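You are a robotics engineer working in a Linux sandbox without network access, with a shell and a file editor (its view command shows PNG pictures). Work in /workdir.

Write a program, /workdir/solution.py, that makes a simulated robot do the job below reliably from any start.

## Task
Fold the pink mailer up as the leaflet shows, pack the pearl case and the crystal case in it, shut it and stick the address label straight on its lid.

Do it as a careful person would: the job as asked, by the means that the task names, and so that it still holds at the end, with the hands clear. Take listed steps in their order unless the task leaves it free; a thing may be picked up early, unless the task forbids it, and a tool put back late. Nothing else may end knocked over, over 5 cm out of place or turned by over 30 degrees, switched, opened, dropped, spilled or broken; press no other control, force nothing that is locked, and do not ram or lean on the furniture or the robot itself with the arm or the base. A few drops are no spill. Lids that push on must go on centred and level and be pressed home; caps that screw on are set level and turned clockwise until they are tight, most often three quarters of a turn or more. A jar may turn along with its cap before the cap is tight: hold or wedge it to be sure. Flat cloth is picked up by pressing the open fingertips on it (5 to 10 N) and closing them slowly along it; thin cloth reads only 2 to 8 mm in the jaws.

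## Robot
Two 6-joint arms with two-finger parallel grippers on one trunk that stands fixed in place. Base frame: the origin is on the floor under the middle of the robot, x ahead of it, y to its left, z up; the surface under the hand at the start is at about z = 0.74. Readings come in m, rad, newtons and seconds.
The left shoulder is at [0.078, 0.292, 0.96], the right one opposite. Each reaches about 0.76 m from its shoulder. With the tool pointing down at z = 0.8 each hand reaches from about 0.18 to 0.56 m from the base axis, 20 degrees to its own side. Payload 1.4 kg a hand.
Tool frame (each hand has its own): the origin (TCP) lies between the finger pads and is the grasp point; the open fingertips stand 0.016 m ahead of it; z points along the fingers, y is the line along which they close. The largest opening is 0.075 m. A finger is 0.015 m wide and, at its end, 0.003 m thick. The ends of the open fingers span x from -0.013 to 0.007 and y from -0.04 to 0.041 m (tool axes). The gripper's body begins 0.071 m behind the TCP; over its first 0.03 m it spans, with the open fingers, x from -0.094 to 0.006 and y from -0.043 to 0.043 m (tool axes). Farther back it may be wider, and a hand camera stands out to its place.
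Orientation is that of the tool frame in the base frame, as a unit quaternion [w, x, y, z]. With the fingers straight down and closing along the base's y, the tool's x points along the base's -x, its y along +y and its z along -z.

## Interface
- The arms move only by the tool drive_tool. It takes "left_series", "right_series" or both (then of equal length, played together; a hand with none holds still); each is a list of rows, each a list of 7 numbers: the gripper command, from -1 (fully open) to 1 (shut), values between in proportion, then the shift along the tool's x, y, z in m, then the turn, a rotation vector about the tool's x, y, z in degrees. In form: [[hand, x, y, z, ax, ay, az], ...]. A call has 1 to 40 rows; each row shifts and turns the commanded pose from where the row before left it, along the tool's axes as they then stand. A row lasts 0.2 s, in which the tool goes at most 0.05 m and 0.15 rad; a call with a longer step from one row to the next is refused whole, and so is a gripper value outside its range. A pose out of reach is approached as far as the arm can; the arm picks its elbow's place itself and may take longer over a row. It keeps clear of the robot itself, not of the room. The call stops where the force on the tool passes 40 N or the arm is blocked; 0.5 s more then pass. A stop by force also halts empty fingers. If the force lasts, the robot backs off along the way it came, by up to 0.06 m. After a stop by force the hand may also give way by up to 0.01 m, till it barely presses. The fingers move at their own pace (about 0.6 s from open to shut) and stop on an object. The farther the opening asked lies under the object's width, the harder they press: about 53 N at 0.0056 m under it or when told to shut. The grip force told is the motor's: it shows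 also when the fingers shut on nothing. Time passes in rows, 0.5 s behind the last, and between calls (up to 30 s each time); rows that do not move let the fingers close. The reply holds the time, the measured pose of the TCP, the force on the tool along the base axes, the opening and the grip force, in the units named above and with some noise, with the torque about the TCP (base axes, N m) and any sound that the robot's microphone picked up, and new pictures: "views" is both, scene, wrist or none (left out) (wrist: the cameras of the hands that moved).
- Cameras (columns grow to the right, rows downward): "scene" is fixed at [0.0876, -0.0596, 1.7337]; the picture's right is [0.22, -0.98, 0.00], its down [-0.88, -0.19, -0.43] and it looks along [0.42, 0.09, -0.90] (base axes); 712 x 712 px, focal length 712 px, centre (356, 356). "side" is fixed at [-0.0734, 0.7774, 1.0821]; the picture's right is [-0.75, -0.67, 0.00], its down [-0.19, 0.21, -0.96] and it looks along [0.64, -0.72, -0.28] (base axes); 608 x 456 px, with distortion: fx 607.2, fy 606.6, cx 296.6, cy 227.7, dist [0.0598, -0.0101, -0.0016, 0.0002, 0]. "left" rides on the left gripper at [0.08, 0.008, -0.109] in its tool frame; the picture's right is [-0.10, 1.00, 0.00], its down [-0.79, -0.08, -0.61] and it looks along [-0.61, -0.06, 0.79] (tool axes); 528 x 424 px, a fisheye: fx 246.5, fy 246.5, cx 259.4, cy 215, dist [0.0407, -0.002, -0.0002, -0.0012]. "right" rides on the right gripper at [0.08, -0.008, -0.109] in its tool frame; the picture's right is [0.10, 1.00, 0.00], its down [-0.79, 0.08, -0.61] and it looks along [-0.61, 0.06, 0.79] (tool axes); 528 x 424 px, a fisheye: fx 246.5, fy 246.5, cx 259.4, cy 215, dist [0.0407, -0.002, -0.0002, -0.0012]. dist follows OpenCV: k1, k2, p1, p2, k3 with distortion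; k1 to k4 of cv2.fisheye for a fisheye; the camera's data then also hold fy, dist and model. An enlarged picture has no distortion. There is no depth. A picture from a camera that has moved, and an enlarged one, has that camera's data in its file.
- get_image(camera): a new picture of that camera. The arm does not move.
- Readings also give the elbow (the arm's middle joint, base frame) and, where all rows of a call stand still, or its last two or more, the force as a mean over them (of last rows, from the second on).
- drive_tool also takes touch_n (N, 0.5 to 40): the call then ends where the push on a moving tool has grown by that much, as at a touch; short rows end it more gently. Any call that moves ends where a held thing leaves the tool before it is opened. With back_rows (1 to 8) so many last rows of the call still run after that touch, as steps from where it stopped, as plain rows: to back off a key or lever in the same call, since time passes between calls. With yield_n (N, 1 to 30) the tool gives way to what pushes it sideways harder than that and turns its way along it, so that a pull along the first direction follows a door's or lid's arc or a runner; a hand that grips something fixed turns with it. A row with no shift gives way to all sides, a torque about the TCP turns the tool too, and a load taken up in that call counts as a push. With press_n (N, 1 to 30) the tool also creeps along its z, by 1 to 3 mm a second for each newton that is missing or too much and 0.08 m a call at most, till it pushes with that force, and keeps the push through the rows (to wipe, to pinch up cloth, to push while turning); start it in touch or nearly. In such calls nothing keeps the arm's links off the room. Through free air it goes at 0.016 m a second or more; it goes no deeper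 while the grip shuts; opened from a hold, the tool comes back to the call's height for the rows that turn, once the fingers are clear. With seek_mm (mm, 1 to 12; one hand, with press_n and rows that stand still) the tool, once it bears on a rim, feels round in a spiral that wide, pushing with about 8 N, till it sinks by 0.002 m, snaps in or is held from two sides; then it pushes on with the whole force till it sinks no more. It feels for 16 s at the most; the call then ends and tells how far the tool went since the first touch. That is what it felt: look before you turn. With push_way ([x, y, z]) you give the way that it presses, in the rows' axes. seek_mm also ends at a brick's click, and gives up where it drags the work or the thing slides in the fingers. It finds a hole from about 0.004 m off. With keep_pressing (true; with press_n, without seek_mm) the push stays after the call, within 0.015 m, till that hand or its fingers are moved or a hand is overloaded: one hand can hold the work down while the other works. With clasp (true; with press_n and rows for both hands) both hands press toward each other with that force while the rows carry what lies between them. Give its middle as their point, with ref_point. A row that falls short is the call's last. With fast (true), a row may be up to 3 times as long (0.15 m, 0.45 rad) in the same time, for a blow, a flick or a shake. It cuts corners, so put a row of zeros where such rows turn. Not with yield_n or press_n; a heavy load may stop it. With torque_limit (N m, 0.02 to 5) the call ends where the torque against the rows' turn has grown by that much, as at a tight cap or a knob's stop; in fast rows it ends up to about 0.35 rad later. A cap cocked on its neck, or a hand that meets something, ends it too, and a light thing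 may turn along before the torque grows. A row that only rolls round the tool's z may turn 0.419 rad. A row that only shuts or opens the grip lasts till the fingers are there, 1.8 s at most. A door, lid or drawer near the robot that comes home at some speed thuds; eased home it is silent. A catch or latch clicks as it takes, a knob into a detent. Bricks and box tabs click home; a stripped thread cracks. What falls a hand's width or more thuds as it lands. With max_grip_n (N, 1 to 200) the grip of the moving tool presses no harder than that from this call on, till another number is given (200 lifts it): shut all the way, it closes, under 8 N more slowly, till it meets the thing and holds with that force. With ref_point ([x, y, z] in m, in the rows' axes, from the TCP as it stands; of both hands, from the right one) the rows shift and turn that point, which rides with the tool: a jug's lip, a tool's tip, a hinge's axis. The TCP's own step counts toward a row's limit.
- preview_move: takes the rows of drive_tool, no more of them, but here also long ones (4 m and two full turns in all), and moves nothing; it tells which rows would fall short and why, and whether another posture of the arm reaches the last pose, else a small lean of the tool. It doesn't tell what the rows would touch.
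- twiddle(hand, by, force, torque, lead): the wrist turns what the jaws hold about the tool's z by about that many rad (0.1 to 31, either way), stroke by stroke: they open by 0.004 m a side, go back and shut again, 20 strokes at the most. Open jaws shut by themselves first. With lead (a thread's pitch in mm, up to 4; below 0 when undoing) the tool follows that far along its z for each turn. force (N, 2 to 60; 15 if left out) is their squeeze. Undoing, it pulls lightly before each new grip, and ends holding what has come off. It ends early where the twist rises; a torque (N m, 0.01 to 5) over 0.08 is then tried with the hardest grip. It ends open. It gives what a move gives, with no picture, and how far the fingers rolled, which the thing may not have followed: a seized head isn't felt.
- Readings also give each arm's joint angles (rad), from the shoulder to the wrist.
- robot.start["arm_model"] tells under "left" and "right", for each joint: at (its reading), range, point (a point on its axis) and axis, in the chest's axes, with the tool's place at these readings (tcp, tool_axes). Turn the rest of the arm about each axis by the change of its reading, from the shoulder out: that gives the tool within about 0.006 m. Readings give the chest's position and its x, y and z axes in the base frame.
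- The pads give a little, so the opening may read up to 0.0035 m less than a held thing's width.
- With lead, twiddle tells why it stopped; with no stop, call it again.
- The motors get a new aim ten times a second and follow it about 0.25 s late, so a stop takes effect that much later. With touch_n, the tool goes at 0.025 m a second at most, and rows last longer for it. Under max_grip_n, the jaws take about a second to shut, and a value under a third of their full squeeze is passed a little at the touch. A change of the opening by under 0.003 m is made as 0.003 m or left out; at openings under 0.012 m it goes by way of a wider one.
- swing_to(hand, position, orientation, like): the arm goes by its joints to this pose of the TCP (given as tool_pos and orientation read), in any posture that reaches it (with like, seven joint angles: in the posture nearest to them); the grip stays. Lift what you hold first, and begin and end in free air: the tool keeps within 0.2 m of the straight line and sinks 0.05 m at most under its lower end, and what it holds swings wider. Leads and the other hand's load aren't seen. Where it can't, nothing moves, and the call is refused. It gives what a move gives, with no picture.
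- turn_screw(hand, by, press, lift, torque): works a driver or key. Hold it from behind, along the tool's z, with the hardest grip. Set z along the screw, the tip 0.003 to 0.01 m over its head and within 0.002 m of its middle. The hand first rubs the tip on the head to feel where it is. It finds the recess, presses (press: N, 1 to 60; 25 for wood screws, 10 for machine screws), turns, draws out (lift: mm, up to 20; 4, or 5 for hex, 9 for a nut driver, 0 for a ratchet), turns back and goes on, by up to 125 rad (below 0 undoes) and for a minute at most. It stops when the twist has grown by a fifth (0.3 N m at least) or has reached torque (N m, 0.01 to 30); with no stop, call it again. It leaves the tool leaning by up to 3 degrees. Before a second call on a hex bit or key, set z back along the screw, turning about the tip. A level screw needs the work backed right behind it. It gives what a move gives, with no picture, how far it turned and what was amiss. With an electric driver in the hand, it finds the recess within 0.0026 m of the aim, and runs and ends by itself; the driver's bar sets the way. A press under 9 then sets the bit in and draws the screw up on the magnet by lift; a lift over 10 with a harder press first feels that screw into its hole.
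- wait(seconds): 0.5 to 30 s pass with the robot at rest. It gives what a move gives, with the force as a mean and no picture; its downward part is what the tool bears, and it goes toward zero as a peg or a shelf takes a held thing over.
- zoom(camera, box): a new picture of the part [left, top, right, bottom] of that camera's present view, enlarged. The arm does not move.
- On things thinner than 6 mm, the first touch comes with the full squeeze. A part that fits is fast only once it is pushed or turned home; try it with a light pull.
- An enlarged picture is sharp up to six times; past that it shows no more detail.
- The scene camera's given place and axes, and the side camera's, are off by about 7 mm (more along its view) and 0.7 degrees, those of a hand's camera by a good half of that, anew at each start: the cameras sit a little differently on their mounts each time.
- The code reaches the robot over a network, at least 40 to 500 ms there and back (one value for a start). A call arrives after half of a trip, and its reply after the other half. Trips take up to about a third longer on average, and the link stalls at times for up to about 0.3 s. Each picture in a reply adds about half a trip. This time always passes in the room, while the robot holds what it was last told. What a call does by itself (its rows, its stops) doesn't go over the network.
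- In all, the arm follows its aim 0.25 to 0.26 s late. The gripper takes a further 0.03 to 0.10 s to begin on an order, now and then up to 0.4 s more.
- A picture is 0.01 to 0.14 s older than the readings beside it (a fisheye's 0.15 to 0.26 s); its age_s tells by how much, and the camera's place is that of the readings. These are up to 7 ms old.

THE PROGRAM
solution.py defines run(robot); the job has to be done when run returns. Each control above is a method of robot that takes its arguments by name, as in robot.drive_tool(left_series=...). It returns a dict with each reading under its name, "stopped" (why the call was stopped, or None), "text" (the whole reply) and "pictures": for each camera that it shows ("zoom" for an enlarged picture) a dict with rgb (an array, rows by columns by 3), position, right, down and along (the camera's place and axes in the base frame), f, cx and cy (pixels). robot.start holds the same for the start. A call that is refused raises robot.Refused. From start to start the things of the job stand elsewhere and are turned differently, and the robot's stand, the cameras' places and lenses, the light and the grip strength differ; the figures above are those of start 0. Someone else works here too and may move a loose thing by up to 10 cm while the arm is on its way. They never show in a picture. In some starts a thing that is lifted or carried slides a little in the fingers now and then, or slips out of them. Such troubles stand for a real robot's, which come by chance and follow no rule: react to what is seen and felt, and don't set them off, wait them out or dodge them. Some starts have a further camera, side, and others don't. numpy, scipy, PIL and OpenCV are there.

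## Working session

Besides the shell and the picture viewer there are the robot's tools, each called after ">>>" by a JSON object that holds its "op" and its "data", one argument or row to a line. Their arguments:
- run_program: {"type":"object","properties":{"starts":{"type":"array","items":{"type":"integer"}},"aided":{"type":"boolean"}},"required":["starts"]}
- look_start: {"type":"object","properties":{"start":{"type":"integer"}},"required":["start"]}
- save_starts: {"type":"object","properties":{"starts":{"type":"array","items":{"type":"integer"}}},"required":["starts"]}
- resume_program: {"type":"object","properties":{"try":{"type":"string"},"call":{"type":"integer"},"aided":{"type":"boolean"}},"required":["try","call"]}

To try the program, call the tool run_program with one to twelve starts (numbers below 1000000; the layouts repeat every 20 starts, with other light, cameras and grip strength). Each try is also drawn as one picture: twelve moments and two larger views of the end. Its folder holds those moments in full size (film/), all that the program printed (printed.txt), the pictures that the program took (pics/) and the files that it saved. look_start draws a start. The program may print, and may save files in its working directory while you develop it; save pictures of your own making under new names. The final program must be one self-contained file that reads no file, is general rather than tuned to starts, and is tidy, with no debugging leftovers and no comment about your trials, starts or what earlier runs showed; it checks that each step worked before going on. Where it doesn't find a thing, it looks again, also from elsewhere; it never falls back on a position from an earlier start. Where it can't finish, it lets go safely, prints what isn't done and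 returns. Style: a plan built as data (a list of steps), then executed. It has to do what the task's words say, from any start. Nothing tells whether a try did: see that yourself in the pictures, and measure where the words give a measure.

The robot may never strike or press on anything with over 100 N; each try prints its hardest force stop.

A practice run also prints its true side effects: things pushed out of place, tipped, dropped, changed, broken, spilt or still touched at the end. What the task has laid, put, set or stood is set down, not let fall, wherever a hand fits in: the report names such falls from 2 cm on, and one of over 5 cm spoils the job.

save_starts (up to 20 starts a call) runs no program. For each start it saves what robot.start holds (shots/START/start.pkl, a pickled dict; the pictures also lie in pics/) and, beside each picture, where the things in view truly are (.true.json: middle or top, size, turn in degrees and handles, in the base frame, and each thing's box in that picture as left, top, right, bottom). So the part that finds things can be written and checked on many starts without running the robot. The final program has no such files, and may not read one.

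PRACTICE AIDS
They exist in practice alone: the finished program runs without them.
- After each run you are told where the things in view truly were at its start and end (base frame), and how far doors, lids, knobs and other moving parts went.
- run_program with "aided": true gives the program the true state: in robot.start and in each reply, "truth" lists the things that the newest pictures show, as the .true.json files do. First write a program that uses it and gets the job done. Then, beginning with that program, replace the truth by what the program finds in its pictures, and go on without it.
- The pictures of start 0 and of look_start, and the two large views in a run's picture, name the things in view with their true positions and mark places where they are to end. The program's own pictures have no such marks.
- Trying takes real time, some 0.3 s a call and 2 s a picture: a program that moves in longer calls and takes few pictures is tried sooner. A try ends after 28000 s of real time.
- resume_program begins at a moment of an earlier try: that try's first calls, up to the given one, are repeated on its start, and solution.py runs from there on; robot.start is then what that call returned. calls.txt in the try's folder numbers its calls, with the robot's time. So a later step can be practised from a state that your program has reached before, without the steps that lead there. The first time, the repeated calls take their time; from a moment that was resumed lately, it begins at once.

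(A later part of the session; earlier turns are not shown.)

View /tmp/a.png

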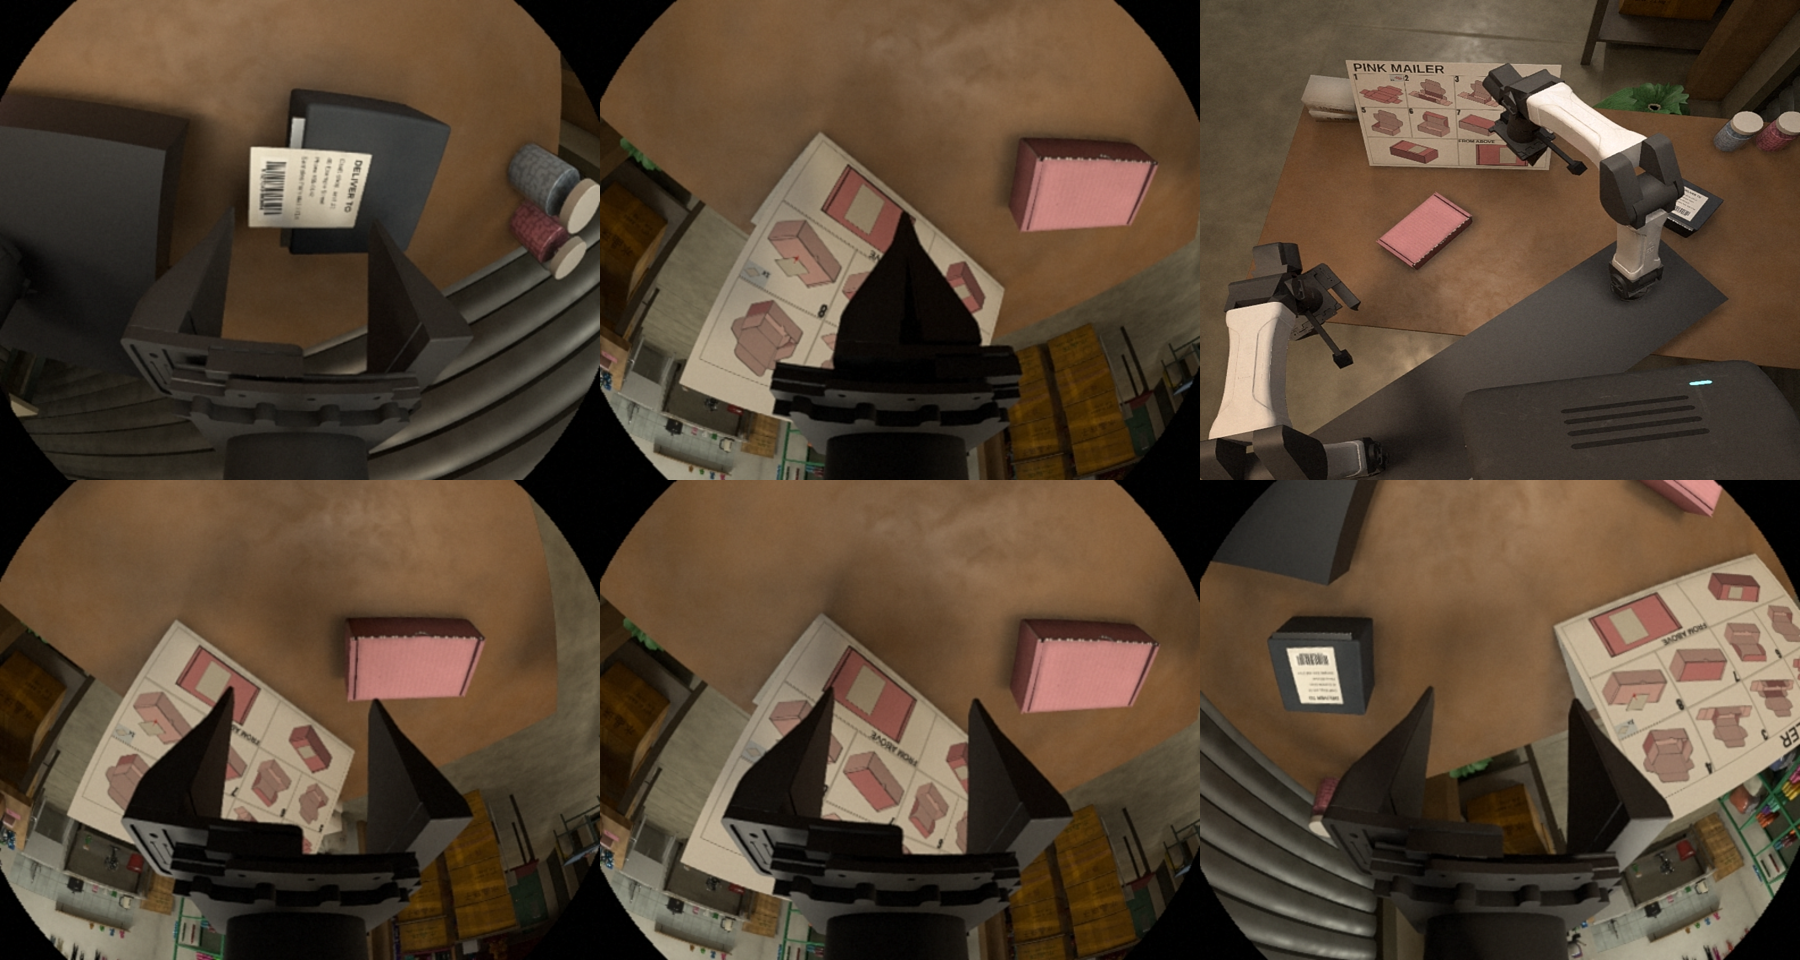

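```bash
cd /workdir/runs; for f in $(grep -l "  pinch" */log.txt | tail -70); do echo "$(dirname $f) $(grep '  pinch' $f | sed 's/.*Pinch//; s/hand=//; s/side=//; s/tilt=//; s/roll=//' | cut -c1-40 | tr '\n' ';') $(grep -c 'slipped back\|still on its feeder' $f) $(grep 'note left on' $f | awk '{print $NF}' | tr '\n' ' ')"; done; cat ../dev/x_peel3.py | head -40
```

```text
066_start15 ('right', 1, 35, 0); 0 
067_start25 ('right', 1, 35, 0);('right', 1, 35, 0); 0 0.0 
067_start26 ('right', 1, 35, 0); 0 0.04 
067_start29 ('right', -1, 35, 0); 0 0.02 
073_start33 ('right', -1, 35, 0); 0 0.0 
073_start36 ('right', 1, 35, 0); 0 0.06 
077_start37 ('right', 1, 35, 0); 0 0.0 
080_start21 ('right', 1, 35, 0); 0 0.0 
080_start28 ('right', 1, 35, 0); 0 0.0 
080_start37 ('right', 1, 35, 0); 0 0.0 
080_start38 ('right', 1, 35, 0); 0 0.03 
083_start30 ('right', -1, 22, 0); 0 
083_start32 ('right', -1, 35, 0); 0 0.0 
091_start22 ('right', 1, swing=75, 8, 0);('right', 1, swing=75, 8, 0);('right', 1, swing=75, 8, 0); 3 0.9 0.9 0.91 
092_start22 ('right', 1, swing=75, 8, 0); 0 
094_start30 ('right', -1, 35, 20, swing=0); 0 
095_start24 ('right', -1, 13, 14, swing=50) -0.00053; 0 
099_start24 ('right', 1, 9, -15) -0.0117346901264885; 0 
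100_start24 ('right', 1, 9, -15) -0.0117540977887850; 0 
101_start42 ('right', 1, 9, 0) 0.005; 0 0.0 
101_start44 ('right', 1, 9, -15) -0.0098042216730184;('right', -1, 35, 20) 0.005;('right', -1, 35, 20) 0.005;('right', -1, 35, 20) 0.005;('right', -1, 35, 20) 0.005;('right', -1, 35, 20) 0.005; 3 0.59 0.9 0.91 
101_start50 ('right', -1, 35, 20) 0.005; 0 0.11 
101_start51 ('right', -1, 35, 0) 0.005; 0 0.01 
101_start52 ('right', -1, 35, 0) 0.005; 0 0.0 
102_start44 ('right', 1, 9, -15) -0.0100160672023380; 0 
106_start44 ('right', 1, 9, -15) -0.0099846915501037; 0 
107_start22 ('right', 1, 9, 0) 0.005; 0 
108_start30 ('right', -1, 35, 20) 0.005; 0 
109_start22 ('right', 1, 9, 0) 0.005;('right', 1, 9, 0) 0.005;('right', 1, 9, 0) 0.005;('right', 1, 9, 0) 0.005;('right', 1, 9, 0) 0.005;('right', 1, 9, 0) 0.005;('right', 1, 9, 0) 0.005;('right', 1, 9, 0) 0.005; 3 0.91 
110_start22 ('right', 1, 9, 0) 0.005;('right', 1, 9, 0) 0.005; 2 0.91 0.91 
110_start24 ('right', 1, 9, -15) -0.0112434342079104; 0 0.17 
110_start42 ('right', 1, 9, 0) 0.005; 2 0.88 
110_start44 ('right', 1, 9, -15) -0.0105431465611629; 3 0.73 
111_start44 ('right', 1, 9, -15) -0.0099948604585689; 0 
112_start22 ('right', 1, 9, 0) 0.005; 0 0.4 
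112_start24 ('right', 1, 9, -15) -0.0116616061559021; 0 0.17 
112_start30 ('right', -1, 35, 20) 0.005; 0 0.34 
112_start42 ('right', 1, 9, 0) 0.005; 1 0.57 
112_start44 ('right', 1, 9, -15) -0.0107430854285208; 0 0.48 
113_start60 ('right', 1, 35, 0) 0.005; 0 0.0 
113_start63 ('right', 1, 35, 0) 0.005; 0 0.0 
113_start65 ('right', 1, 35, 0) 0.005; 0 0.0 
113_start69 ('right', 1, 35, 20) 0.005; 0 0.0 
120_start71 ('right', -1, 35, 0) 0.005; 0 0.0 
120_start72 ('right', -1, 35, 0) 0.005; 0 0.41 
120_start74 ('right', 1, 35, 0) 0.005; 0 0.0 
120_start75 ('right', 1, 35, 0) 0.005; 0 0.0 
120_start77 ('right', 1, 35, 0) 0.005; 0 0.0 
120_start78 ('right', 1, 35, 0) 0.005; 0 0.0 
122_start80 ('right', 1, 35, 0) 0.005; 0 0.0 
122_start81 ('right', 1, 35, 0) 0.005; 0 0.0 
122_start82 ('right', -1, 9, 0) 0.005; 0 0.0 
122_start83 ('right', 1, 35, 0) 0.005; 0 0.41 
122_start84 ('right', 1, 9, -15) -0.0108027920034466; 0 0.0 
122_start85 ('right', 1, 35, 0) 0.005; 0 0.0 
122_start87 ('right', -1, 35, 0) 0.005; 0 0.0 
122_start88 ('right', 1, 35, 0) 0.005; 0 0.0 
122_start89 ('right', 1, 35, 20) 0.005; 0 0.0 
124_start90 ('right', -1, 35, 20) 0.005; 0 0.0 
124_start91 ('right', -1, 35, 0) 0.005; 0 0.0 
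124_start92 ('right', -1, 35, 0) 0.005; 0 0.0 
124_start93 ('right', -1, 35, 0) 0.005; 0 0.37 
124_start94 ('right', 1, 35, 0) 0.005; 0 0.25 
124_start95 ('right', 1, 35, 0) 0.005; 0 0.0 
124_start96 ('right', 1, 35, 0) 0.005; 0 0.21 
124_start98 ('right', 1, 35, 0) 0.005; 0 0.0 
124_start99 ('right', 1, 35, 0) 0.005; 0 0.24 

def shots(job,hand='right',tag=''):
    job.rig.see('side',in_room(job.poses['label'],[(x,y,0.075+z) for x in(-.03,.03) for y in(-.05,.04) for z in (-0.01,0.035)]),4)
    t=_P[0].T.get('address label'); o,a=placed(job.poses['label']); p,R=job.rig.where(hand); g=job.rig.gap(hand)
    log('   label',tag,(a.T@(np.array(t['centre'])-o)*1000).round(1),t['yaw'],t.get('tilt'),'tips',*[(a.T@(p+s*g/2*R[:,1]-o)*1000).round(1) for s in(-1,1)],'e',(a.T@(p-job.rig.aim[hand].tip)*1000).round(1),'dist',round(1000*np.linalg.norm(p-t['centre']),1),'F',a.T@job.rig.force(hand))
def peel_test(job):
    job.locate('label'); job.seat=job.poses['label']; pinch=job.pinch=choose_pinch(job); top=33-0.23*pinch.tilt; h=pinch.hand
    P=lambda *m: job.perform(m,'label')
    back=1-pinch.tilt/2
    P(approach(h, scooping(pinch, 0, back, 45), 'label'),go(h, scooping(pinch, 0, back), rest=1, settle=True),go(h,scooping(pinch, 0, rows=2),step=.005,rest=2),sticky(h))
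    P(go(h,*[scooping(pinch,a/top,min(2+a/8,3),rows=2) for a in (4,10,20,30,40)],step=.005,rest=2)); shots(job,tag=40)
    for a in (50,57,64,71,78,85,92):
        P(go(h,scooping(pinch,a/top,2,rows=3),step=.005,rest=2)); shots(job,tag=a)
    job.hold(5); shots(job)
PLAN[2:]=[('peel',peel_test)]
TRIES=1
```

```bash
cd /workdir/runs/126_start100; python3 - <<'E'
from PIL import Image
import glob
fs=['pics/408_left.png','pics/405_zoom.png','pics/406_zoom.png','pics/437_left.png','pics/438_zoom.png','pics/545_zoom.png']
ims=[Image.open(f).convert('RGB').resize((600,520)) for f in fs]
o=Image.new('RGB',(1800,1040))
for i,m in enumerate(ims): o.paste(m,(600*(i%3),520*(i//3)))
o.save('/tmp/a.png')
E
grep -n "def seeming_shift" -A32 ../../dev/f_see.py; grep -n "def card_edges" -A30 ../../dev/f_see.py; grep -n "def snapped" -A16 ../../dev/*.py
```

```text
341:def seeming_shift(view, edges, kind, pivot):
342-    """How far aside from where they are expected one view shows these edges, at the pivot, and the share that it then bears out."""
343-    def shifted(state):
344-        return [edges._replace(points=pivot + (edges.points - pivot) @ rot(np.radians(state[[4, 5, 2]])).T + state[[0, 1, 3]])]
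345-
346-    def motions(seen):
347-        about_x, about_y, about_z = (turned_about(seen.points, pivot, axis) for axis in np.eye(3))
348-        return np.stack(np.broadcast_arrays(X, Y, about_z, UP, about_x, about_y), 1)
349-
350-    def fit(state):
351-        for reach in (0.004, 0.003, 0.002, 0.0012):
352-            state = refine([view], shifted(state), motions, np.array([0.003, 0.003, 1.0, 0.0004, 0.5, 0.5]), state, 0 * state, reach, kind)
353-        return np.r_[state[:2], 0], borne_out([view], shifted(state), kind)
354-
355-    view.doubt = 0.0
356-    fits = fit(np.zeros(6)), fit(np.r_[vote([view], [edges], motions, NUDGES, kind), 0, 0, 0])
357-    return max(fits, key=lambda one: one[1] - 5 * np.linalg.norm(one[0]))
358-
359-
360-def density(views, hue, height, width):
361-    """A map of how much of a colour the views show round each place at this height."""
362-    cells = 2 * int(width / CELL / 2) + 1
363-    return sum(cv2.blur(view.from_above(getattr(view.colours, hue), height), (cells, cells)) for view in views)
364-
365-
366-def summits(chart, count, least):
367-    """The highest places of a map that lie apart from each other."""
368-    tops = (chart >= cv2.dilate(chart, np.ones((13, 13), np.uint8))) & (chart > least)
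369-    return GRID[tops][np.argsort(-chart[tops])[:count], :2]
370-
371-
372-def case_edges(views, name, pose, card):
373-    """For each view, as much of a case's outline as the card in this state leaves to be seen."""
185:def card_edges(views, state, panels=None):
186-    """For each view, the borders of those faces of the panels that it can see."""
187-    turns, shifts = folded(state)
188-    plain = np.r_[np.abs(state[3:]), 90][ON_CREASE] > 35
189-    rim = Edges(*(column[plain if panels is None else plain & panels[RIM.part]] for column in RIM))
190-    points, along, inward = (np.einsum('nij,nj->ni', turns[rim.part], column) for column in rim[:3])
191-    normal = turns[rim.part, :, 2]
192-    points += shifts[rim.part] + PIVOT * normal
193-    edges = []
194-    for view in views:
195-        eye = 1000 * view.position
196-        facing = (unit(eye - points) * normal).sum(1)
197-        face = points + PIVOT * np.sign(facing)[:, None] * normal
198-        free = (np.abs(facing) > 0.12) & (face[:, 2] > 1000 * TABLE - 1) & ((face - eye) @ view.axes[:, 2] > 20)
199-        free &= unhidden(view, turns, shifts, face + 2 * inward, rim.part)
200-        edges.append(Edges(face[free] / 1000, along[free], inward[free], rim.part[free]))
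201-    return edges
202-
203-
204-def card_motions(state):
205-    turns, shifts = folded(state)
206-    pivots = np.array([turns[i] @ (*PANELS[name][1], PIVOT) + shifts[i] for i, name in enumerate(CREASES, 1)]) / 1000
207-    axes = np.array([turns[i] @ np.cross((*PANELS[name][2], 0), UP) for i, name in enumerate(CREASES, 1)])
208-    return lambda edges: np.concatenate([sliding(edges.points, state[:3]),
209-                                         turned_about(edges.points[:, None], pivots, axes) * CARRIED[edges.part, :, None]], 1)
210-
211-
212-def cover_score(views, points):
213-    """How well sets of points fall on pink rather than on the table."""
214-    total = 0
215-    for view in views:
../../dev/f_see.py:253:def snapped(angles, locked):
../../dev/f_see.py-254-    """The angles with those of the locked side walls, and of what they hold, made exact."""
../../dev/f_see.py-255-    for side in locked:
../../dev/f_see.py-256-        angles = angles | {f'{side} {name}': 89.7 for name in ('outer', 'top', 'inner', 'front ear', 'back ear')}
../../dev/f_see.py-257-        angles.update(back=90.0, lid=min(angles['lid'] + angles['back'] - 90, 91.0))
../../dev/f_see.py-258-    return angles
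../../dev/f_see.py-259-
../../dev/f_see.py-260-
../../dev/f_see.py-261-def find_card(views, pose, angles, bent=(), doubt=0.01):
../../dev/f_see.py-262-    """The mailer's pose and creases near those expected, and the share of its edges that the views bear out."""
../../dev/f_see.py-263-    state = np.r_[pose, [angles[name] for name in CREASES]]
../../dev/f_see.py-264-    changed = np.isin(CREASES, list(bent))
../../dev/f_see.py-265-    doubtful = CARRIED[:, changed].any(1)
../../dev/f_see.py-266-
../../dev/f_see.py-267-    def settle(state, reaches, panels=None):
../../dev/f_see.py-268-        loose = changed | (np.abs(state[3:]) > 4)
../../dev/f_see.py-269-        spread, expected = np.r_[doubt, doubt, 500 * doubt, np.where(changed, 8, np.where(loose, 4, 0.7))], state * np.r_[1, 1, 1, loose]
```

View /tmp/a.png

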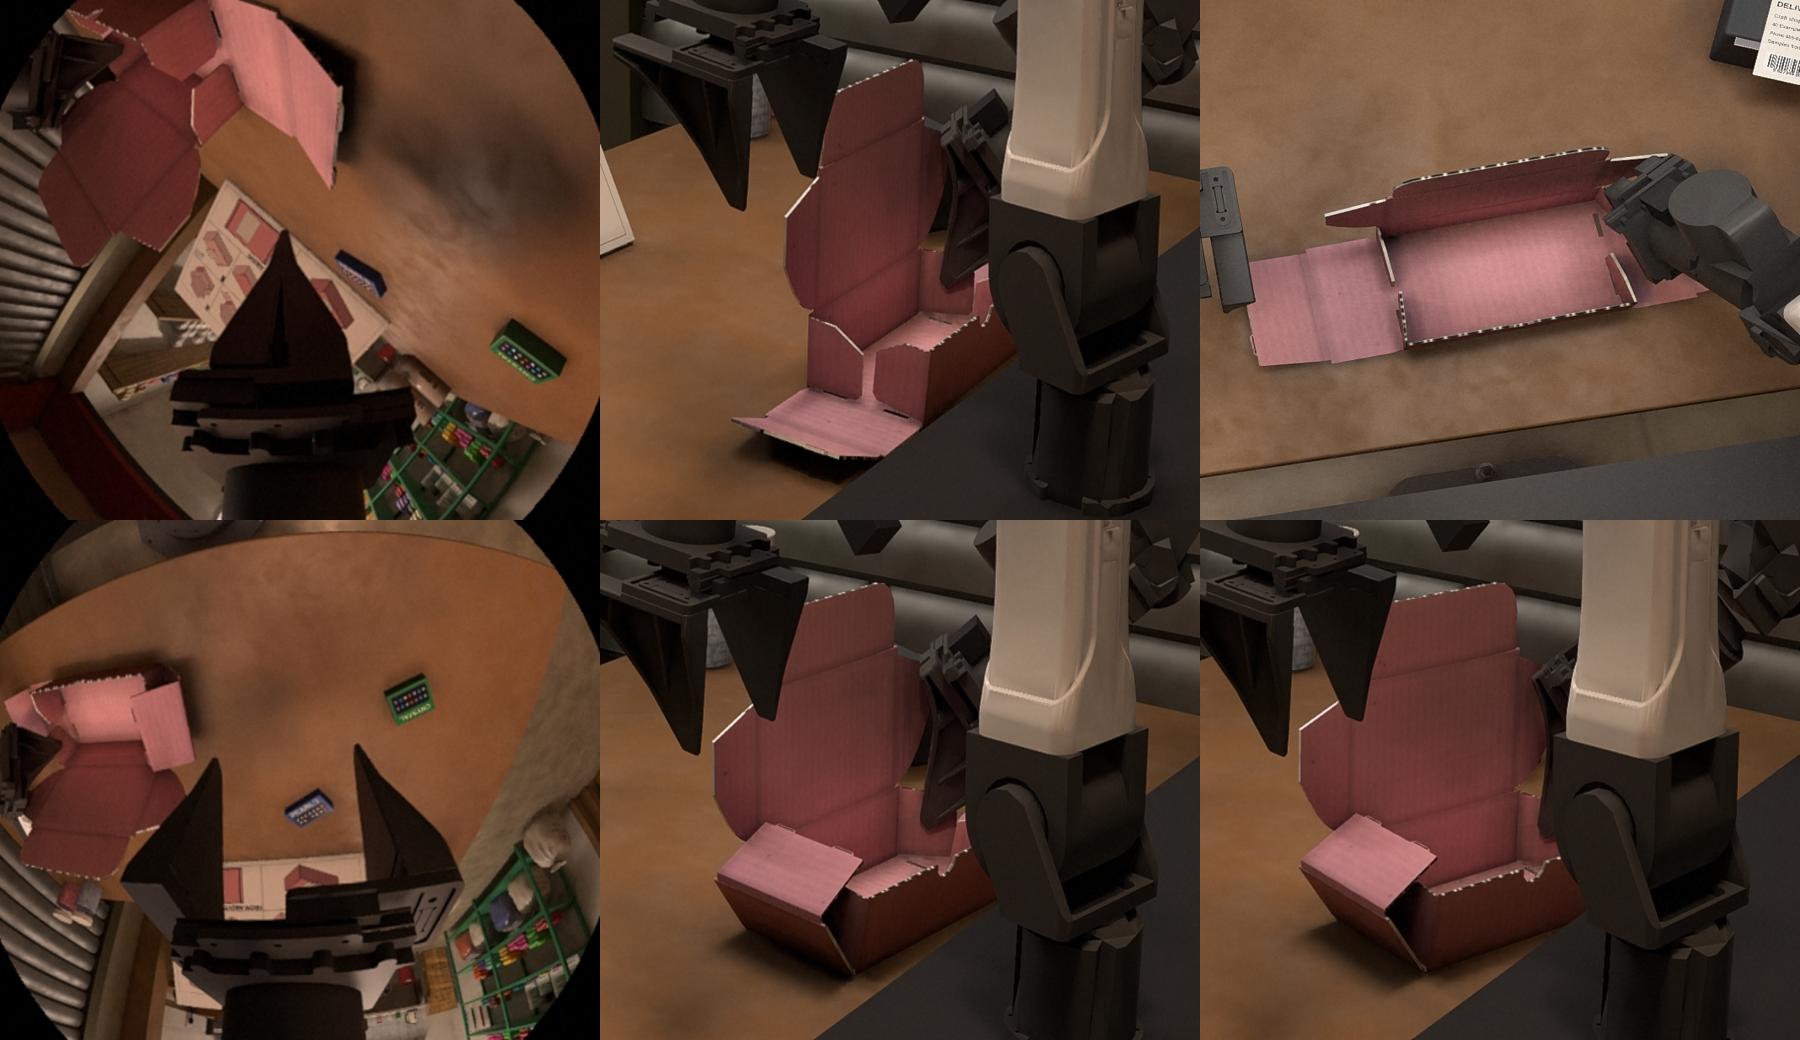

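```bash
cd /workdir/runs; for d in 120_* 122_* 124_*; do [ -f $d/log.txt ] && echo "$d $(awk '/=== step 13/{f=1} /=== step 14/{f=0} f' $d/log.txt | grep -o 'box [-0-9,]* [-0-9]* t[0-9.]*\|  g[LR] .*\|  look\|TROUBLE' | sed -E 's/box [-0-9]*,[-0-9]*,([-0-9]*) [-0-9]* t/\1:/; s/  look/L/; s/  (g[LR]) .* q/\1/' | head -34 | tr '\n' ' ')"; done | cut -c1-260; W=190 ../dev/seg 124_start90 13 14 2>/dev/null | head -50
```

```text
120_start70 2:0 L gR0.91 1:0 1:0 1:0 1:0 1:0 2:0 L gL0.76 2:0 L 
120_start71 1:0 L gR0.86 1:0 1:0 1:0 1:0 1:0 2:0 L gL0.89 2:0 L 
120_start72 1:0 L gR0.85 1:0 2:0 1:0 1:0 2:0 2:0 L gL0.87 2:0 L 
120_start73 
120_start74 gR0.79 1:0 1:0 1:0 1:0 2:1 2:1 L gL0.92 2:1 L 
120_start75 gR0.84 1:0 1:0 1:0 1:0 1:0 2:0 L gL0.87 2:0 L 
120_start76 
120_start77 1:0 L gR0.89 1:0 1:0 3:2 1:0 2:0 3:1 L gL0.85 3:1 TROUBLE L L gL0.86 3:1 3:1 L 
120_start78 1:0 L gR0.85 1:0 1:0 1:0 1:0 1:0 1:0 L gL0.84 1:0 L 
120_start79 1:0 L gR0.87 1:0 1:0 1:0 1:0 1:0 1:0 L gL0.89 2:0 1:0 1:0 1:0 1:0 1:0 1:0 1:0 1:0 1:0 1:0 1:0 1:0 1:0 1:0 1:0 1:0 1:0 1:0 1:0 1:0 1:0 2:0 
122_start80 1:0 L gR0.88 1:0 1:0 1:0 1:0 2:0 2:0 L gL0.80 2:0 L 
122_start81 1:0 L gR0.83 1:0 1:0 1:0 1:0 1:0 2:0 L gL0.81 2:0 L 
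122_start82 1:0 L gR0.87 1:0 1:0 2:1 1:0 1:0 1:0 L gL0.88 1:0 L 
122_start83 1:0 L gR0.88 1:0 1:0 1:0 1:0 2:0 2:0 L gL0.85 2:0 L 
122_start84 1:0 L gR0.88 1:0 1:0 1:0 1:0 1:0 TROUBLE L 1:0 L gL0.86 1:0 L 
122_start85 1:0 L gR0.82 1:0 1:0 1:0 1:0 1:0 1:0 L gL0.83 1:0 L 
122_start86 
122_start87 1:0 L gR0.89 1:0 1:0 2:1 1:0 2:0 1:0 L gL0.88 1:0 L 
122_start88 1:0 L gR0.84 1:0 1:0 2:0 1:0 1:0 1:0 L gL0.83 2:0 L 
122_start89 1:0 L gR0.83 1:0 1:0 1:0 1:0 1:0 1:0 L gL0.87 1:0 L 
124_start90 1:0 L gR0.86 1:0 1:0 1:0 1:0 1:0 1:0 L gL0.82 1:0 L 
124_start91 1:0 L gR0.87 1:0 2:0 1:0 1:0 1:0 2:0 L gL0.87 2:0 L 
124_start92 1:0 L gR0.88 1:0 2:0 2:1 1:0 1:0 1:0 L gL0.85 1:0 L 
124_start93 1:0 L gR0.84 1:0 1:0 2:1 1:0 1:0 1:0 L gL0.86 1:0 L 
124_start94 gR0.86 1:0 1:0 1:0 1:0 1:0 2:1 L gL0.84 2:1 L 
124_start95 gR0.84 1:0 1:0 1:0 1:0 1:0 2:1 L gL0.80 2:1 L 
124_start96 1:0 L gR0.84 1:0 1:0 1:0 1:0 1:0 1:0 L gL0.88 1:0 L 
124_start97 
124_start98 1:0 L gR0.88 1:0 1:0 1:0 1:0 1:0 1:0 L gL0.87 1:0 L 
124_start99 1:0 L gR0.86 1:0 1:0 1:0 1:0 1:0 1:0 L gL0.84 1:0 TROUBLE L 2:0 L gL0.86 2:0 2:1 2:0 L 
```

```bash
cd /workdir/runs/126_start100; sed -n 322,362p calls.txt | paste - - - - ; ls pics | grep png | sed -n '/^3[6-9]/p' | tr '\n' ' '; python3 - <<'E'
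from PIL import Image
import glob
fs=sorted(glob.glob('pics/*_zoom.png')); fs=[f for f in fs if 375<int(f[5:8])<407][-6:]; print(fs)
ims=[Image.open(f).convert('RGB').resize((600,520)) for f in fs[0::2]+fs[1::2]]
o=Image.new('RGB',(1800,1040))
for i,m in enumerate(ims): o.paste(m,(600*(i%3),520*(i//3)))
o.save('/tmp/a.png')
E
```

```text
322 711.3 s wait	323 714.1 s drive_tool	324 715.9 s drive_tool	325 718.6 s drive_tool
326 718.8 s get_image	327 719.3 s zoom	328 719.7 s zoom	329 723.8 s drive_tool
330 724.0 s get_image	331 725.6 s drive_tool	332 727.0 s drive_tool	333 728.4 s drive_tool
334 729.8 s drive_tool	335 731.6 s drive_tool	336 735.4 s drive_tool	337 736.4 s drive_tool
338 738.8 s drive_tool	339 745.0 s drive_tool	340 747.2 s drive_tool	341 747.5 s get_image
342 747.9 s zoom	343 748.3 s zoom	344 754.5 s drive_tool	345 754.8 s get_image
346 757.8 s drive_tool	347 761.1 s drive_tool	348 761.4 s get_image	349 761.8 s zoom
350 762.3 s zoom	351 771.2 s drive_tool	352 771.5 s get_image	353 771.9 s zoom
354 772.3 s zoom	355 775.0 s drive_tool	356 775.3 s get_image	357 775.7 s zoom
358 776.2 s zoom	359 781.8 s drive_tool	360 782.1 s get_image	361 785.3 s drive_tool
362 791.7 s drive_tool			
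361_right.png 372_right.png 373_zoom.png 374_zoom.png 376_right.png 388_left.png 389_zoom.png 390_zoom.png 392_left.png 395_left.png 396_zoom.png 397_zoom.png ['pics/396_zoom.png', 'pics/397_zoom.png', 'pics/401_zoom.png', 'pics/402_zoom.png', 'pics/405_zoom.png', 'pics/406_zoom.png']
```

View /tmp/a.png

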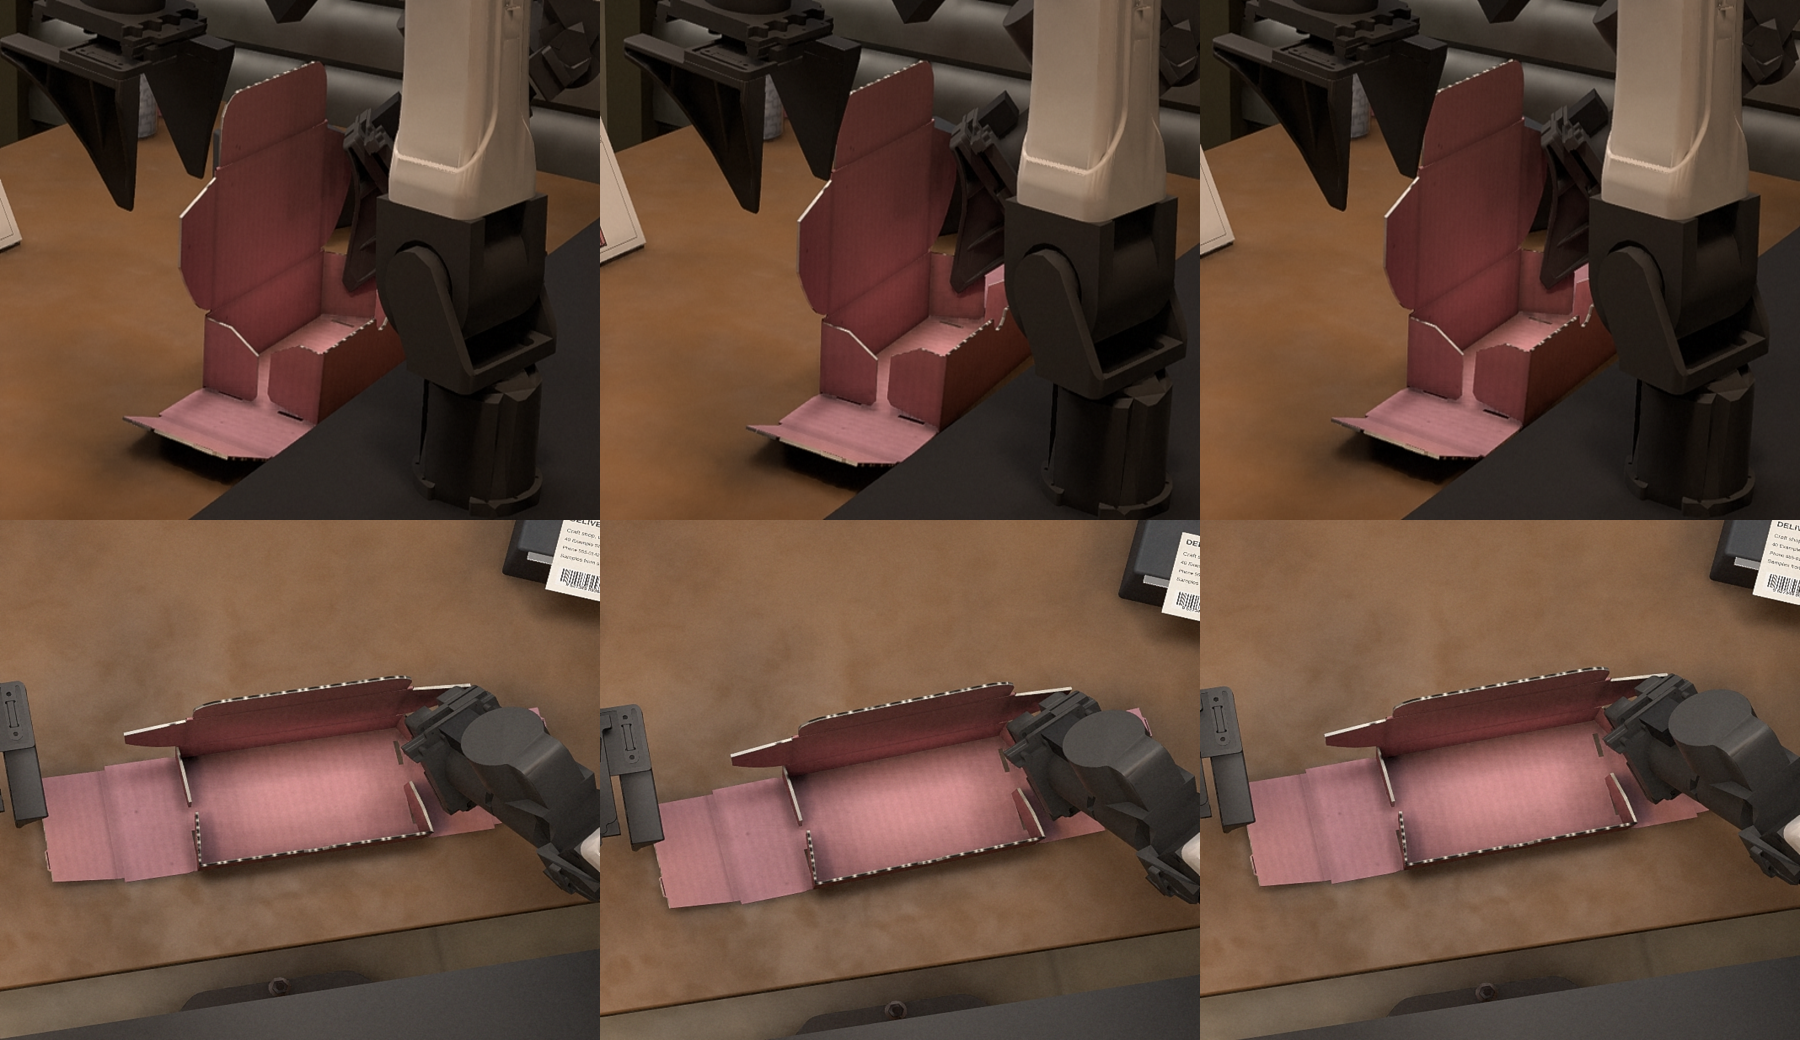

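```bash
cd /workdir; cat > solution.py <<'E'
import numpy as np
from scipy.spatial.transform import Rotation
def show(t,r):
    print(t, r.get('stopped'), [l for l in r['text'].split('\n') if l and not l.startswith(('left_','chest','time','right_ft','right_wr','right_f','right_g'))])
def run(robot):
    r=robot.start; show('start',r)
    print(r['left_tool_pos'], r['left_elbow'])
    w,x,y,z=r['right_orientation']; R=Rotation.from_quat([x,y,z,w]).as_matrix()
    for name,d in dict(up=(0,0,1),down=(0,0,-1),fwd=(1,0,0),back=(-1,0,0),right=(0,-1,0),left=(0,1,0)).items():
        s=R.T@np.array(d)*0.03
        try: print(name, robot.preview_move(right_series=[[0.,*map(float,s),0,0,0]]*3)['text'][:330].replace('\n',' | '))
        except robot.Refused as e: print(name,'refused',e)
    p=np.array(r['right_tool_pos'])
    try:
        r=robot.swing_to(hand='right',position=(p+[0,-0.08,0.06]).tolist(),orientation=r['right_orientation'],like=r['right_joint angles']); show('swing',r)
    except robot.Refused as e: print('swing refused',e)
E
```

```text
(no output)
```

>>> {"op": "resume_program", "data": {
  "try": "126_start106",
  "call": 448
}}

```text
start 106: the program ran to its end; ended at 871 s after 7 calls; force stops 0; side effects: none; picture: runs/127_start106/film.png
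truly, at the start (base frame, m): pink mailer middle [0.317, -0.095, 0.741], turned -2.0 degrees; pearl case middle [0.557, 0.241, 0.748], turned -165.0 degrees; pink mailer inside top [0.317, -0.091, 0.742], turned -2.0 degrees; crystal case middle [0.273, 0.255, 0.748], turned -124.0 degrees; address label middle [0.536, -0.3, 0.815], turned -114.0 degrees; pink mailer lid middle [0.322, 0.062, 0.741], turned to -0.0 degrees (shut 90.0, open 0.0); pink mailer tuck flap middle [0.324, 0.137, 0.741], turned to -0.0 degrees (shut 90.0, open 0.0); pink mailer front wall middle [0.315, -0.174, 0.741], turned to 0.0 degrees (shut 90.0, open 0.0); pink mailer back wall middle [0.319, -0.016, 0.741], turned to -0.0 degrees (shut 90.0, open 0.0); pink mailer left lid wing middle [0.219, 0.066, 0.741], turned to 0.0 degrees (shut 90.0, open 0.0); pink mailer right lid wing middle [0.424, 0.061, 0.741], turned to 0.0 degrees (shut 90.0, open 0.0); pink mailer left outer wall middle [0.198, -0.092, 0.741], turned to -0.0 degrees (shut 90.0, open 0.0); pink mailer left front ear middle [0.203, -0.17, 0.741], turned to -0.0 degrees (shut 90.0, open 0.0); pink mailer right outer wall middle [0.437, -0.099, 0.741], turned to -0.0 degrees (shut 90.0, open 0.0); pink mailer right front ear middle [0.427, -0.176, 0.741], turned to -0.0 degrees (shut 90.0, open 0.0); pink mailer left back ear middle [0.208, -0.014, 0.741], turned to 0.0 degrees (shut 90.0, open 0.0)
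truly, at the end (base frame, m): pink mailer middle [0.384, -0.035, 0.741], turned -94.0 degrees; pearl case middle [0.387, -0.065, 0.75], turned 176.0 degrees; pink mailer inside top [0.388, -0.035, 0.742], turned -94.0 degrees; crystal case middle [0.273, 0.255, 0.748], turned -124.0 degrees; address label middle [0.536, -0.3, 0.815], turned -114.0 degrees; pink mailer left wall top middle [0.389, 0.054, 0.796], turned to 84.6 degrees (shut 90.0, open 0.0); pink mailer left front ear middle [0.36, 0.056, 0.767], turned to 89.4 degrees (shut 90.0, open 0.0); pink mailer left outer wall middle [0.39, 0.057, 0.769], turned to 89.5 degrees (shut 90.0, open 0.0); pink mailer left inner wall middle [0.389, 0.051, 0.77], turned to 94.6 degrees (shut 90.0, open 0.0); pink mailer left lid wing middle [0.444, 0.064, 0.848], turned to -0.1 degrees (shut 90.0, open 0.0); pink mailer front wall middle [0.331, -0.031, 0.768], turned to 89.4 degrees (shut 90.0, open 0.0); pink mailer left back ear middle [0.419, 0.052, 0.767], turned to 89.5 degrees (shut 90.0, open 0.0); pink mailer tuck flap middle [0.439, -0.039, 0.921], turned to 0.2 degrees (shut 90.0, open 0.0); pink mailer lid middle [0.437, -0.038, 0.847], turned to -1.5 degrees (shut 90.0, open 0.0); pink mailer back wall middle [0.436, -0.038, 0.769], turned to 89.9 degrees (shut 90.0, open 0.0); pink mailer right wall top middle [0.378, -0.124, 0.796], turned to 83.4 degrees (shut 90.0, open 0.0)
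truly, parts that move: pink mailer lid turns from 90 (shut) to 0 (open) degrees: -0 at the start, -1.5 to 0.1 on the way, -1.5 at the end; pink mailer tuck flap turns from 90 (shut) to 0 (open) degrees: -0 at the start, -0 to 0.3 on the way, 0.2 at the end; pink mailer front wall turns from 90 (shut) to 0 (open) degrees: 0 at the start, 0 to 146.5 on the way, 89.4 at the end; pink mailer back wall turns from 90 (shut) to 0 (open) degrees: -0 at the start, -0.1 to 91.1 on the way, 89.9 at the end; pink mailer left lid wing turns from 90 (shut) to 0 (open) degrees: 0 at the start, -0.1 to 1.3 on the way, -0.1 at the end; pink mailer right lid wing turns from 90 (shut) to 0 (open) degrees: 0 at the start, 0 to 0.4 on the way, 0.3 at the end; pink mailer left outer wall turns from 90 (shut) to 0 (open) degrees: -0 at the start, -0.7 to 90.6 on the way, 89.5 at the end; pink mailer left front ear turns from 90 (shut) to 0 (open) degrees: -0 at the start, -25.2 to 157.8 on the way, 89.4 at the end
start None ['right_tool_pos: [0.2714, 0.1764, 0.836]', 'right_orientation: [0.23, -0.422, 0.867, 0.13]', 'right_joint angles: [1.166, 0.754, 0.0, 1.41, 0.45, 1.67, 0.23]', 'right_elbow: [0.1391, -0.1158, 1.1531]', 'right hand out of reach, approached as far as the arm can: row 5 (row 5: the arm would meet the other arm; short by 0.013 m and 0.0 rad)', "right joints allow a turn about the tool's z of: [0.0, 0.0]"]
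[0.3239, 0.2315, 0.9488] [0.0961, 0.2901, 1.2229]
up right hand would fall short: row 1, 2, 3 (row 1: the arm would meet the other arm; short by 0.03 m and 0.0 rad; another posture of the arm reaches the last pose)
down right hand would fall short: row 1, 2, 3 (row 1: the arm would meet the other arm; short by 0.025 m and 0.0 rad; another posture of the arm reaches the last pose)
fwd right hand would fall short: row 1, 2, 3 (row 1: the arm would meet the other arm; short by 0.029 m and 0.0 rad; no clear posture reaches the last pose from here; it does with the tool turned by [0.262, 0.349, 0.279] rad about the base axes)
back right hand would fall short: row 1, 2, 3 (row 1: the arm would meet the other arm; short by 0.02 m and 0.0 rad; no clear posture reaches the last pose from here)
right every row is in reach
left right hand would fall short: row 1, 2, 3 (row 1: the arm would meet the other arm; short by 0.03 m and 0.0 rad; no clear posture reaches the last pose from here; it does with the tool turned by [0.436, -0.297, -0.035] rad about the base axes)
swing None ['right_tool_pos: [0.2717, 0.0971, 0.8958]', 'right_orientation: [0.232, -0.422, 0.867, 0.131]', 'right_joint angles: [1.087, 0.408, 0.0, 1.716, 0.482, 1.632, 0.166]', 'right_elbow: [0.118, -0.19, 1.202]']
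```

```bash
cd /workdir/dev; grep -n "^def apart" -B22 -A18 g_room.py; cat x_lock.py; cat dry | head -60; grep -l "out of the" ../runs/1[12]*/log.txt | head -20; grep -h "would meet" ../runs/1[012]*/log.txt | cut -c1-200 | head
```

```text
2-
3-# ---------------------------------------------------------------- the room that the hands have
4-
5-Block = namedtuple('Block', 'pose size foot', defaults=(0.0,))
6-BEAM = [Block((0.085, 0, 0), (0.17, 0.86, 0.085), 0.06), Block((0.0, 0, 0), (0.18, 0.3, 0.6))] + [
7-    Block((0.078, y, 0), (0.09, 0.1, 0.15), 0.14) for y in (-0.292, 0.292)]
8-HULL = np.array(  # balls that fill the hand: x, y, z from the fingertips' middle, radius (mm), and which finger they ride on
9-    [(85, 0, -134, 20, 0), (40, 0, -138, 9, 0), (-43, 0, -125, 30, 0), (-43, 0, -190, 34, 0)]
10-    + [(x, side * 35, z, 15, 0) for side in (-1, 1) for x, z in ((-3, -98), (-44, -98), (-84, -93))]
11-    + [(x, side * y, z, r, side) for side in (-1, 1) for x, y, z, r in (
12-        (1, 1, -4, 5), (1, 3, -24, 7), (-20, 3, -24, 6), (-2, 7, -48, 11), (-44, 7, -52, 10), (-4, 8, -76, 14), (-82, 8, -78, 15))], float)
13-BALLS = HULL[:, 3] / 1000
14-FINGERTIPS = HULL[:, 2] > -10
15-LEAN_BACK = 0.45    # how far things on the table lean away from the robot per m of height; the leaflet does so by more
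16-
17-
18-def hull(tips, axes, gaps):
19-    """The middles of the hand's balls."""
20-    local = HULL[:, :3] / 1000 + np.asarray(gaps)[..., None, None] / 2 * HULL[:, 4:] * Y
21-    return tips[..., None, :] + local @ np.swapaxes(axes, -1, -2)
22-
23-
24:def apart(arms, poses):
25-    """How far the two hands and wrists are from each other at these poses: {hand: (tips, axes, gaps)}."""
26-    balls = []
27-    for hand, (tips, axes, gaps) in poses.items():
28-        (_, _, joint, wrist, _), _ = arms[hand].chain(arms[hand].posture(tips, axes))
29-        motor = unit(np.cross(wrist - joint, np.cross(UP, wrist - arms[hand].foot)))
30-        balls.append(np.concatenate([hull(tips, axes, gaps), np.stack([joint, wrist, wrist + 0.07 * motor], -2)], -2))
31-    radii = np.r_[BALLS, 0.038, 0.036, 0.036]
32-    gaps = np.linalg.norm(balls[0][..., None, :] - balls[1][..., None, :, :], axis=-1) - radii[:, None] - radii
33-    return np.nan_to_num(gaps, nan=1.0).min((-1, -2))
34-
35-
36-def from_blocks(blocks, points):
37-    """How far points are from the nearest of these upright blocks; negative inside."""
38-    least = np.full(points.shape[:-1], 1.0)
39-    for pose, size, foot in blocks:
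40-        origin, axes = placed(pose)
41-        out = np.abs((points - origin) @ axes - (foot + size[2] / 2) * UP) - np.array(size) / 2
42-        least = np.minimum(least, np.linalg.norm(np.maximum(out, 0), axis=-1) + np.minimum(out.max(-1), 0))

_both=both
def both(job,tag=''):
    A=tang(0); s='left' if STEP[0]==13 else 'right'
    if STEP[0] not in (13,14) or A.get(s+' outer',0)<80: return _both(job,tag)
    o,a=placed(job.poses['mailer']); m=_P[0].T['mailer']; f=lambda v,n=0:','.join(f'{x:.{n}f}' for x in v)
    p,R=job.rig.where(s)
    log('   .',f"{f(a.T@(p-o)*1000,1)} e {f(a.T@(p-job.rig.aim[s].tip)*1000,1)} r {f(np.degrees(a.T@rotvec(R@job.rig.aim[s].axes.T)),1)} F {f(a.T@job.rig.force(s))} g{job.rig.gap(s)*1000:.1f}/{job.rig.reading[s+'_grasp_force']:.0f} box {f(a.T@(np.array(m['centre'])-o)*1000,1)} {wrap(m['yaw']-job.poses['mailer'][2]):.1f}",
        f"o {A[s+' outer']:.1f} t {A[s+' top']:.1f} i {A[s+' inner']:.1f} sum {A[s+' top']+A[s+' inner']:.1f} ears {A[s+' front ear']:.1f} {A[s+' back ear']:.1f} f {A['front']:.1f} b {A['back']:.1f}")
#!/usr/bin/env python3
"""dry [-v] layouts..: run solution.py against a mock robot that tracks perfectly (log in /tmp/dryN/log.txt)"""
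import re,sys,os,pickle,copy,json,glob,numpy as np,zlib,base64,time
from scipy.spatial.transform import Rotation as Ro
class M:
    class Refused(Exception): pass
    def __init__(s):
        s.start=dict(S); s.r={k:v for k,v in S.items() if k!='pictures'}; s.width=None
        if G['RESUME']: s.r.update(pickle.loads(zlib.decompress(base64.b64decode(G['RESUME'])))[0]['rig']['reading'])
        else: s.start['truth']=[t for f in glob.glob(f'/workdir/shots/{L}/pics/*.true.json') for t in json.load(open(f))['things']]
    def rep(s,**k): return dict(s.r,text='',stopped=None,**k)
    def drive_tool(s,**k):
        for h in('left','right'):
            if h+'_series' not in k: continue
            w,x,y,z=s.r[h+'_orientation']; R=Ro.from_quat([x,y,z,w]).as_matrix(); p=np.array(s.r[h+'_tool_pos'])
            assert len(k[h+'_series'])<=40
            for row in k[h+'_series']:
                assert np.linalg.norm(row[1:4])<=0.05 and np.linalg.norm(row[4:])<=8.59,row
                p=p+R@row[1:4]; R=R@Ro.from_rotvec(row[4:],degrees=True).as_matrix()
            x,y,z,w=Ro.from_matrix(R).as_quat(); s.r[h+'_orientation']=[w,x,y,z]; s.r[h+'_tool_pos']=list(p); s.r[h+'_finger_gap']=(1-row[0])*0.0375
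        return s.rep(pictures={})
    def get_image(s,camera): return s.rep(pictures={camera:S['pictures'][camera]})
    def zoom(s,camera,box): return s.rep(pictures={'zoom':S['pictures'][camera]})
    def swing_to(s,hand,position,orientation,like=None): s.r[hand+'_orientation']=orientation; s.r[hand+'_tool_pos']=position; return s.rep()
    def wait(s,seconds): return s.rep()
    def preview_move(s,**k): return s.rep()
def survey(job):
    g=type('g',(),G); job.poses['mailer']=g.tpose('mailer'); l=g.tpose('address label'); job.poses['label']=l
    for n in g.CASES: job.poses[n]=g.tpose(n)
    job.room=g.Room(list(job.rig.lenses.values()),job.poses['mailer'],g.Block(l+0.0428*g.heading(l[2]+90),(0.12,0.118,0.075)))
    job.rig.travel({h:job.rig.direct(h,job.lookout(h)) for h in g.HANDS})
def look(s,bent=None): s.angles=s.angles|(bent or {}); return s.close_views()
src=open('/workdir/solution.py').read()
for L in [int(a) for a in sys.argv[1:] if a!='-v'] or [15]:
    os.makedirs(f'/tmp/dry{L}',exist_ok=True); os.chdir(f'/tmp/dry{L}'); os.system('rm -f ./*')
    G={'__name__':'sol','DRY':True}; exec(compile(src,'solution.py','exec'),G); S=pickle.load(open(f'/workdir/shots/{L}/start.pkl','rb'))
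    G['PLAN'][:2]=[('m',lambda j:0),('s',survey)]; G['Job'].holds=G['Job'].expect=lambda *a,**k:1; G['Job'].look=look; G['Job'].hold=lambda s,seconds:setattr(s.rig,'clicks',s.rig.clicks+2*(G['STEP'][0] in(13,14))); G['Job'].locate=lambda s,*a,**k:list(s.look_round()); G['Job'].glance=G['borne_out']=lambda *a,**k:0; G['label_on_lid']=lambda j:np.array([20,2.5]); t0=time.time()
    G['run'](M()); t=open('log.txt').read(); out=[]
    for l in t.split('\n'):
        w=l.split()
        if '=== step' in l: st=w[3]
        elif '  room ' in l: p=np.array(l.split('->')[1].split('rating')[0].strip(' []').split(),float); out.append(f'{st}:{p[0]*100:.0f},{p[1]*100:.0f},{p[2]:.0f}r{w[-1]}')
        elif '  drag ' in l and 'case' in l: out.append('F'+w[2][0])
        elif 'TROUBLE' in l: out.append(f'T{st}('+l.split('TROUBLE')[1][:50]+')')
        elif '  pinch' in l: out.append('P'+re.sub('[^-0-9,]|^.*?=','',l).replace(',,',',')+l.split("'")[1][0])
        elif 'note way' in l: out.append(f'W{st}{w[3]}{w[4]}')
        elif '  stow ' in l: out.append('S'+w[2][0])
    print(L,' '.join(out),f'{time.time()-t0:.0f}s',t[t.index('Traceback'):][:300].strip() if 'Traceback' in t else 'ok')
../runs/113_start61/log.txt
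../runs/113_start62/log.txt
../runs/113_start68/log.txt
../runs/116_start62/log.txt
../runs/120_start72/log.txt
../runs/120_start77/log.txt
../runs/122_start82/log.txt
../runs/122_start84/log.txt
../runs/124_start97/log.txt
../runs/124_start98/log.txt
[313]   !! ["right hand out of reach, approached as far as the arm can: row 20 (row 20: the arm would meet the robot's body; short by 0.004 m and 0.017 rad)"]
[172]   !! ["right hand out of reach, approached as far as the arm can: row 17 (row 17: the arm would meet the robot's body; short by 0.014 m and 0.035 rad)"]
[163]   !! ["left hand out of reach, approached as far as the arm can: row 17 (row 17: the arm would meet the robot's body; short by 0.01 m and 0.017 rad)"]
[170]   !! ["left hand out of reach, approached as far as the arm can: row 18 (row 18: the arm would meet the robot's body; short by 0.004 m and 0.0 rad)"]
[327]   !! ["left hand out of reach, approached as far as the arm can: row 3 (row 3: the arm would meet the robot's body; short by 0.004 m and 0.017 rad)"]
[260]   !! ["left hand out of reach, approached as far as the arm can: row 12 (row 12: the arm would meet the robot's body; short by 0.006 m and 0.035 rad)"]
[209]   !! ["left hand out of reach, approached as far as the arm can: row 19 (row 19: the arm would meet the robot's body; short by 0.005 m and 0.017 rad)"]
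[442]   !! ['left hand out of reach, approached as far as the arm can: row 7 (row 7: the arm would meet the other arm; short by 0.004 m and 0.0 rad)']
[305]   !! ["left hand out of reach, approached as far as the arm can: row 12 (row 12: the arm would meet the robot's body; short by 0.006 m and 0.035 rad)"]
[318]   !! ["left hand out of reach, approached as far as the arm can: row 13 (row 13: the arm would meet the robot's body; short by 0.019 m and 0.052 rad)"]
```

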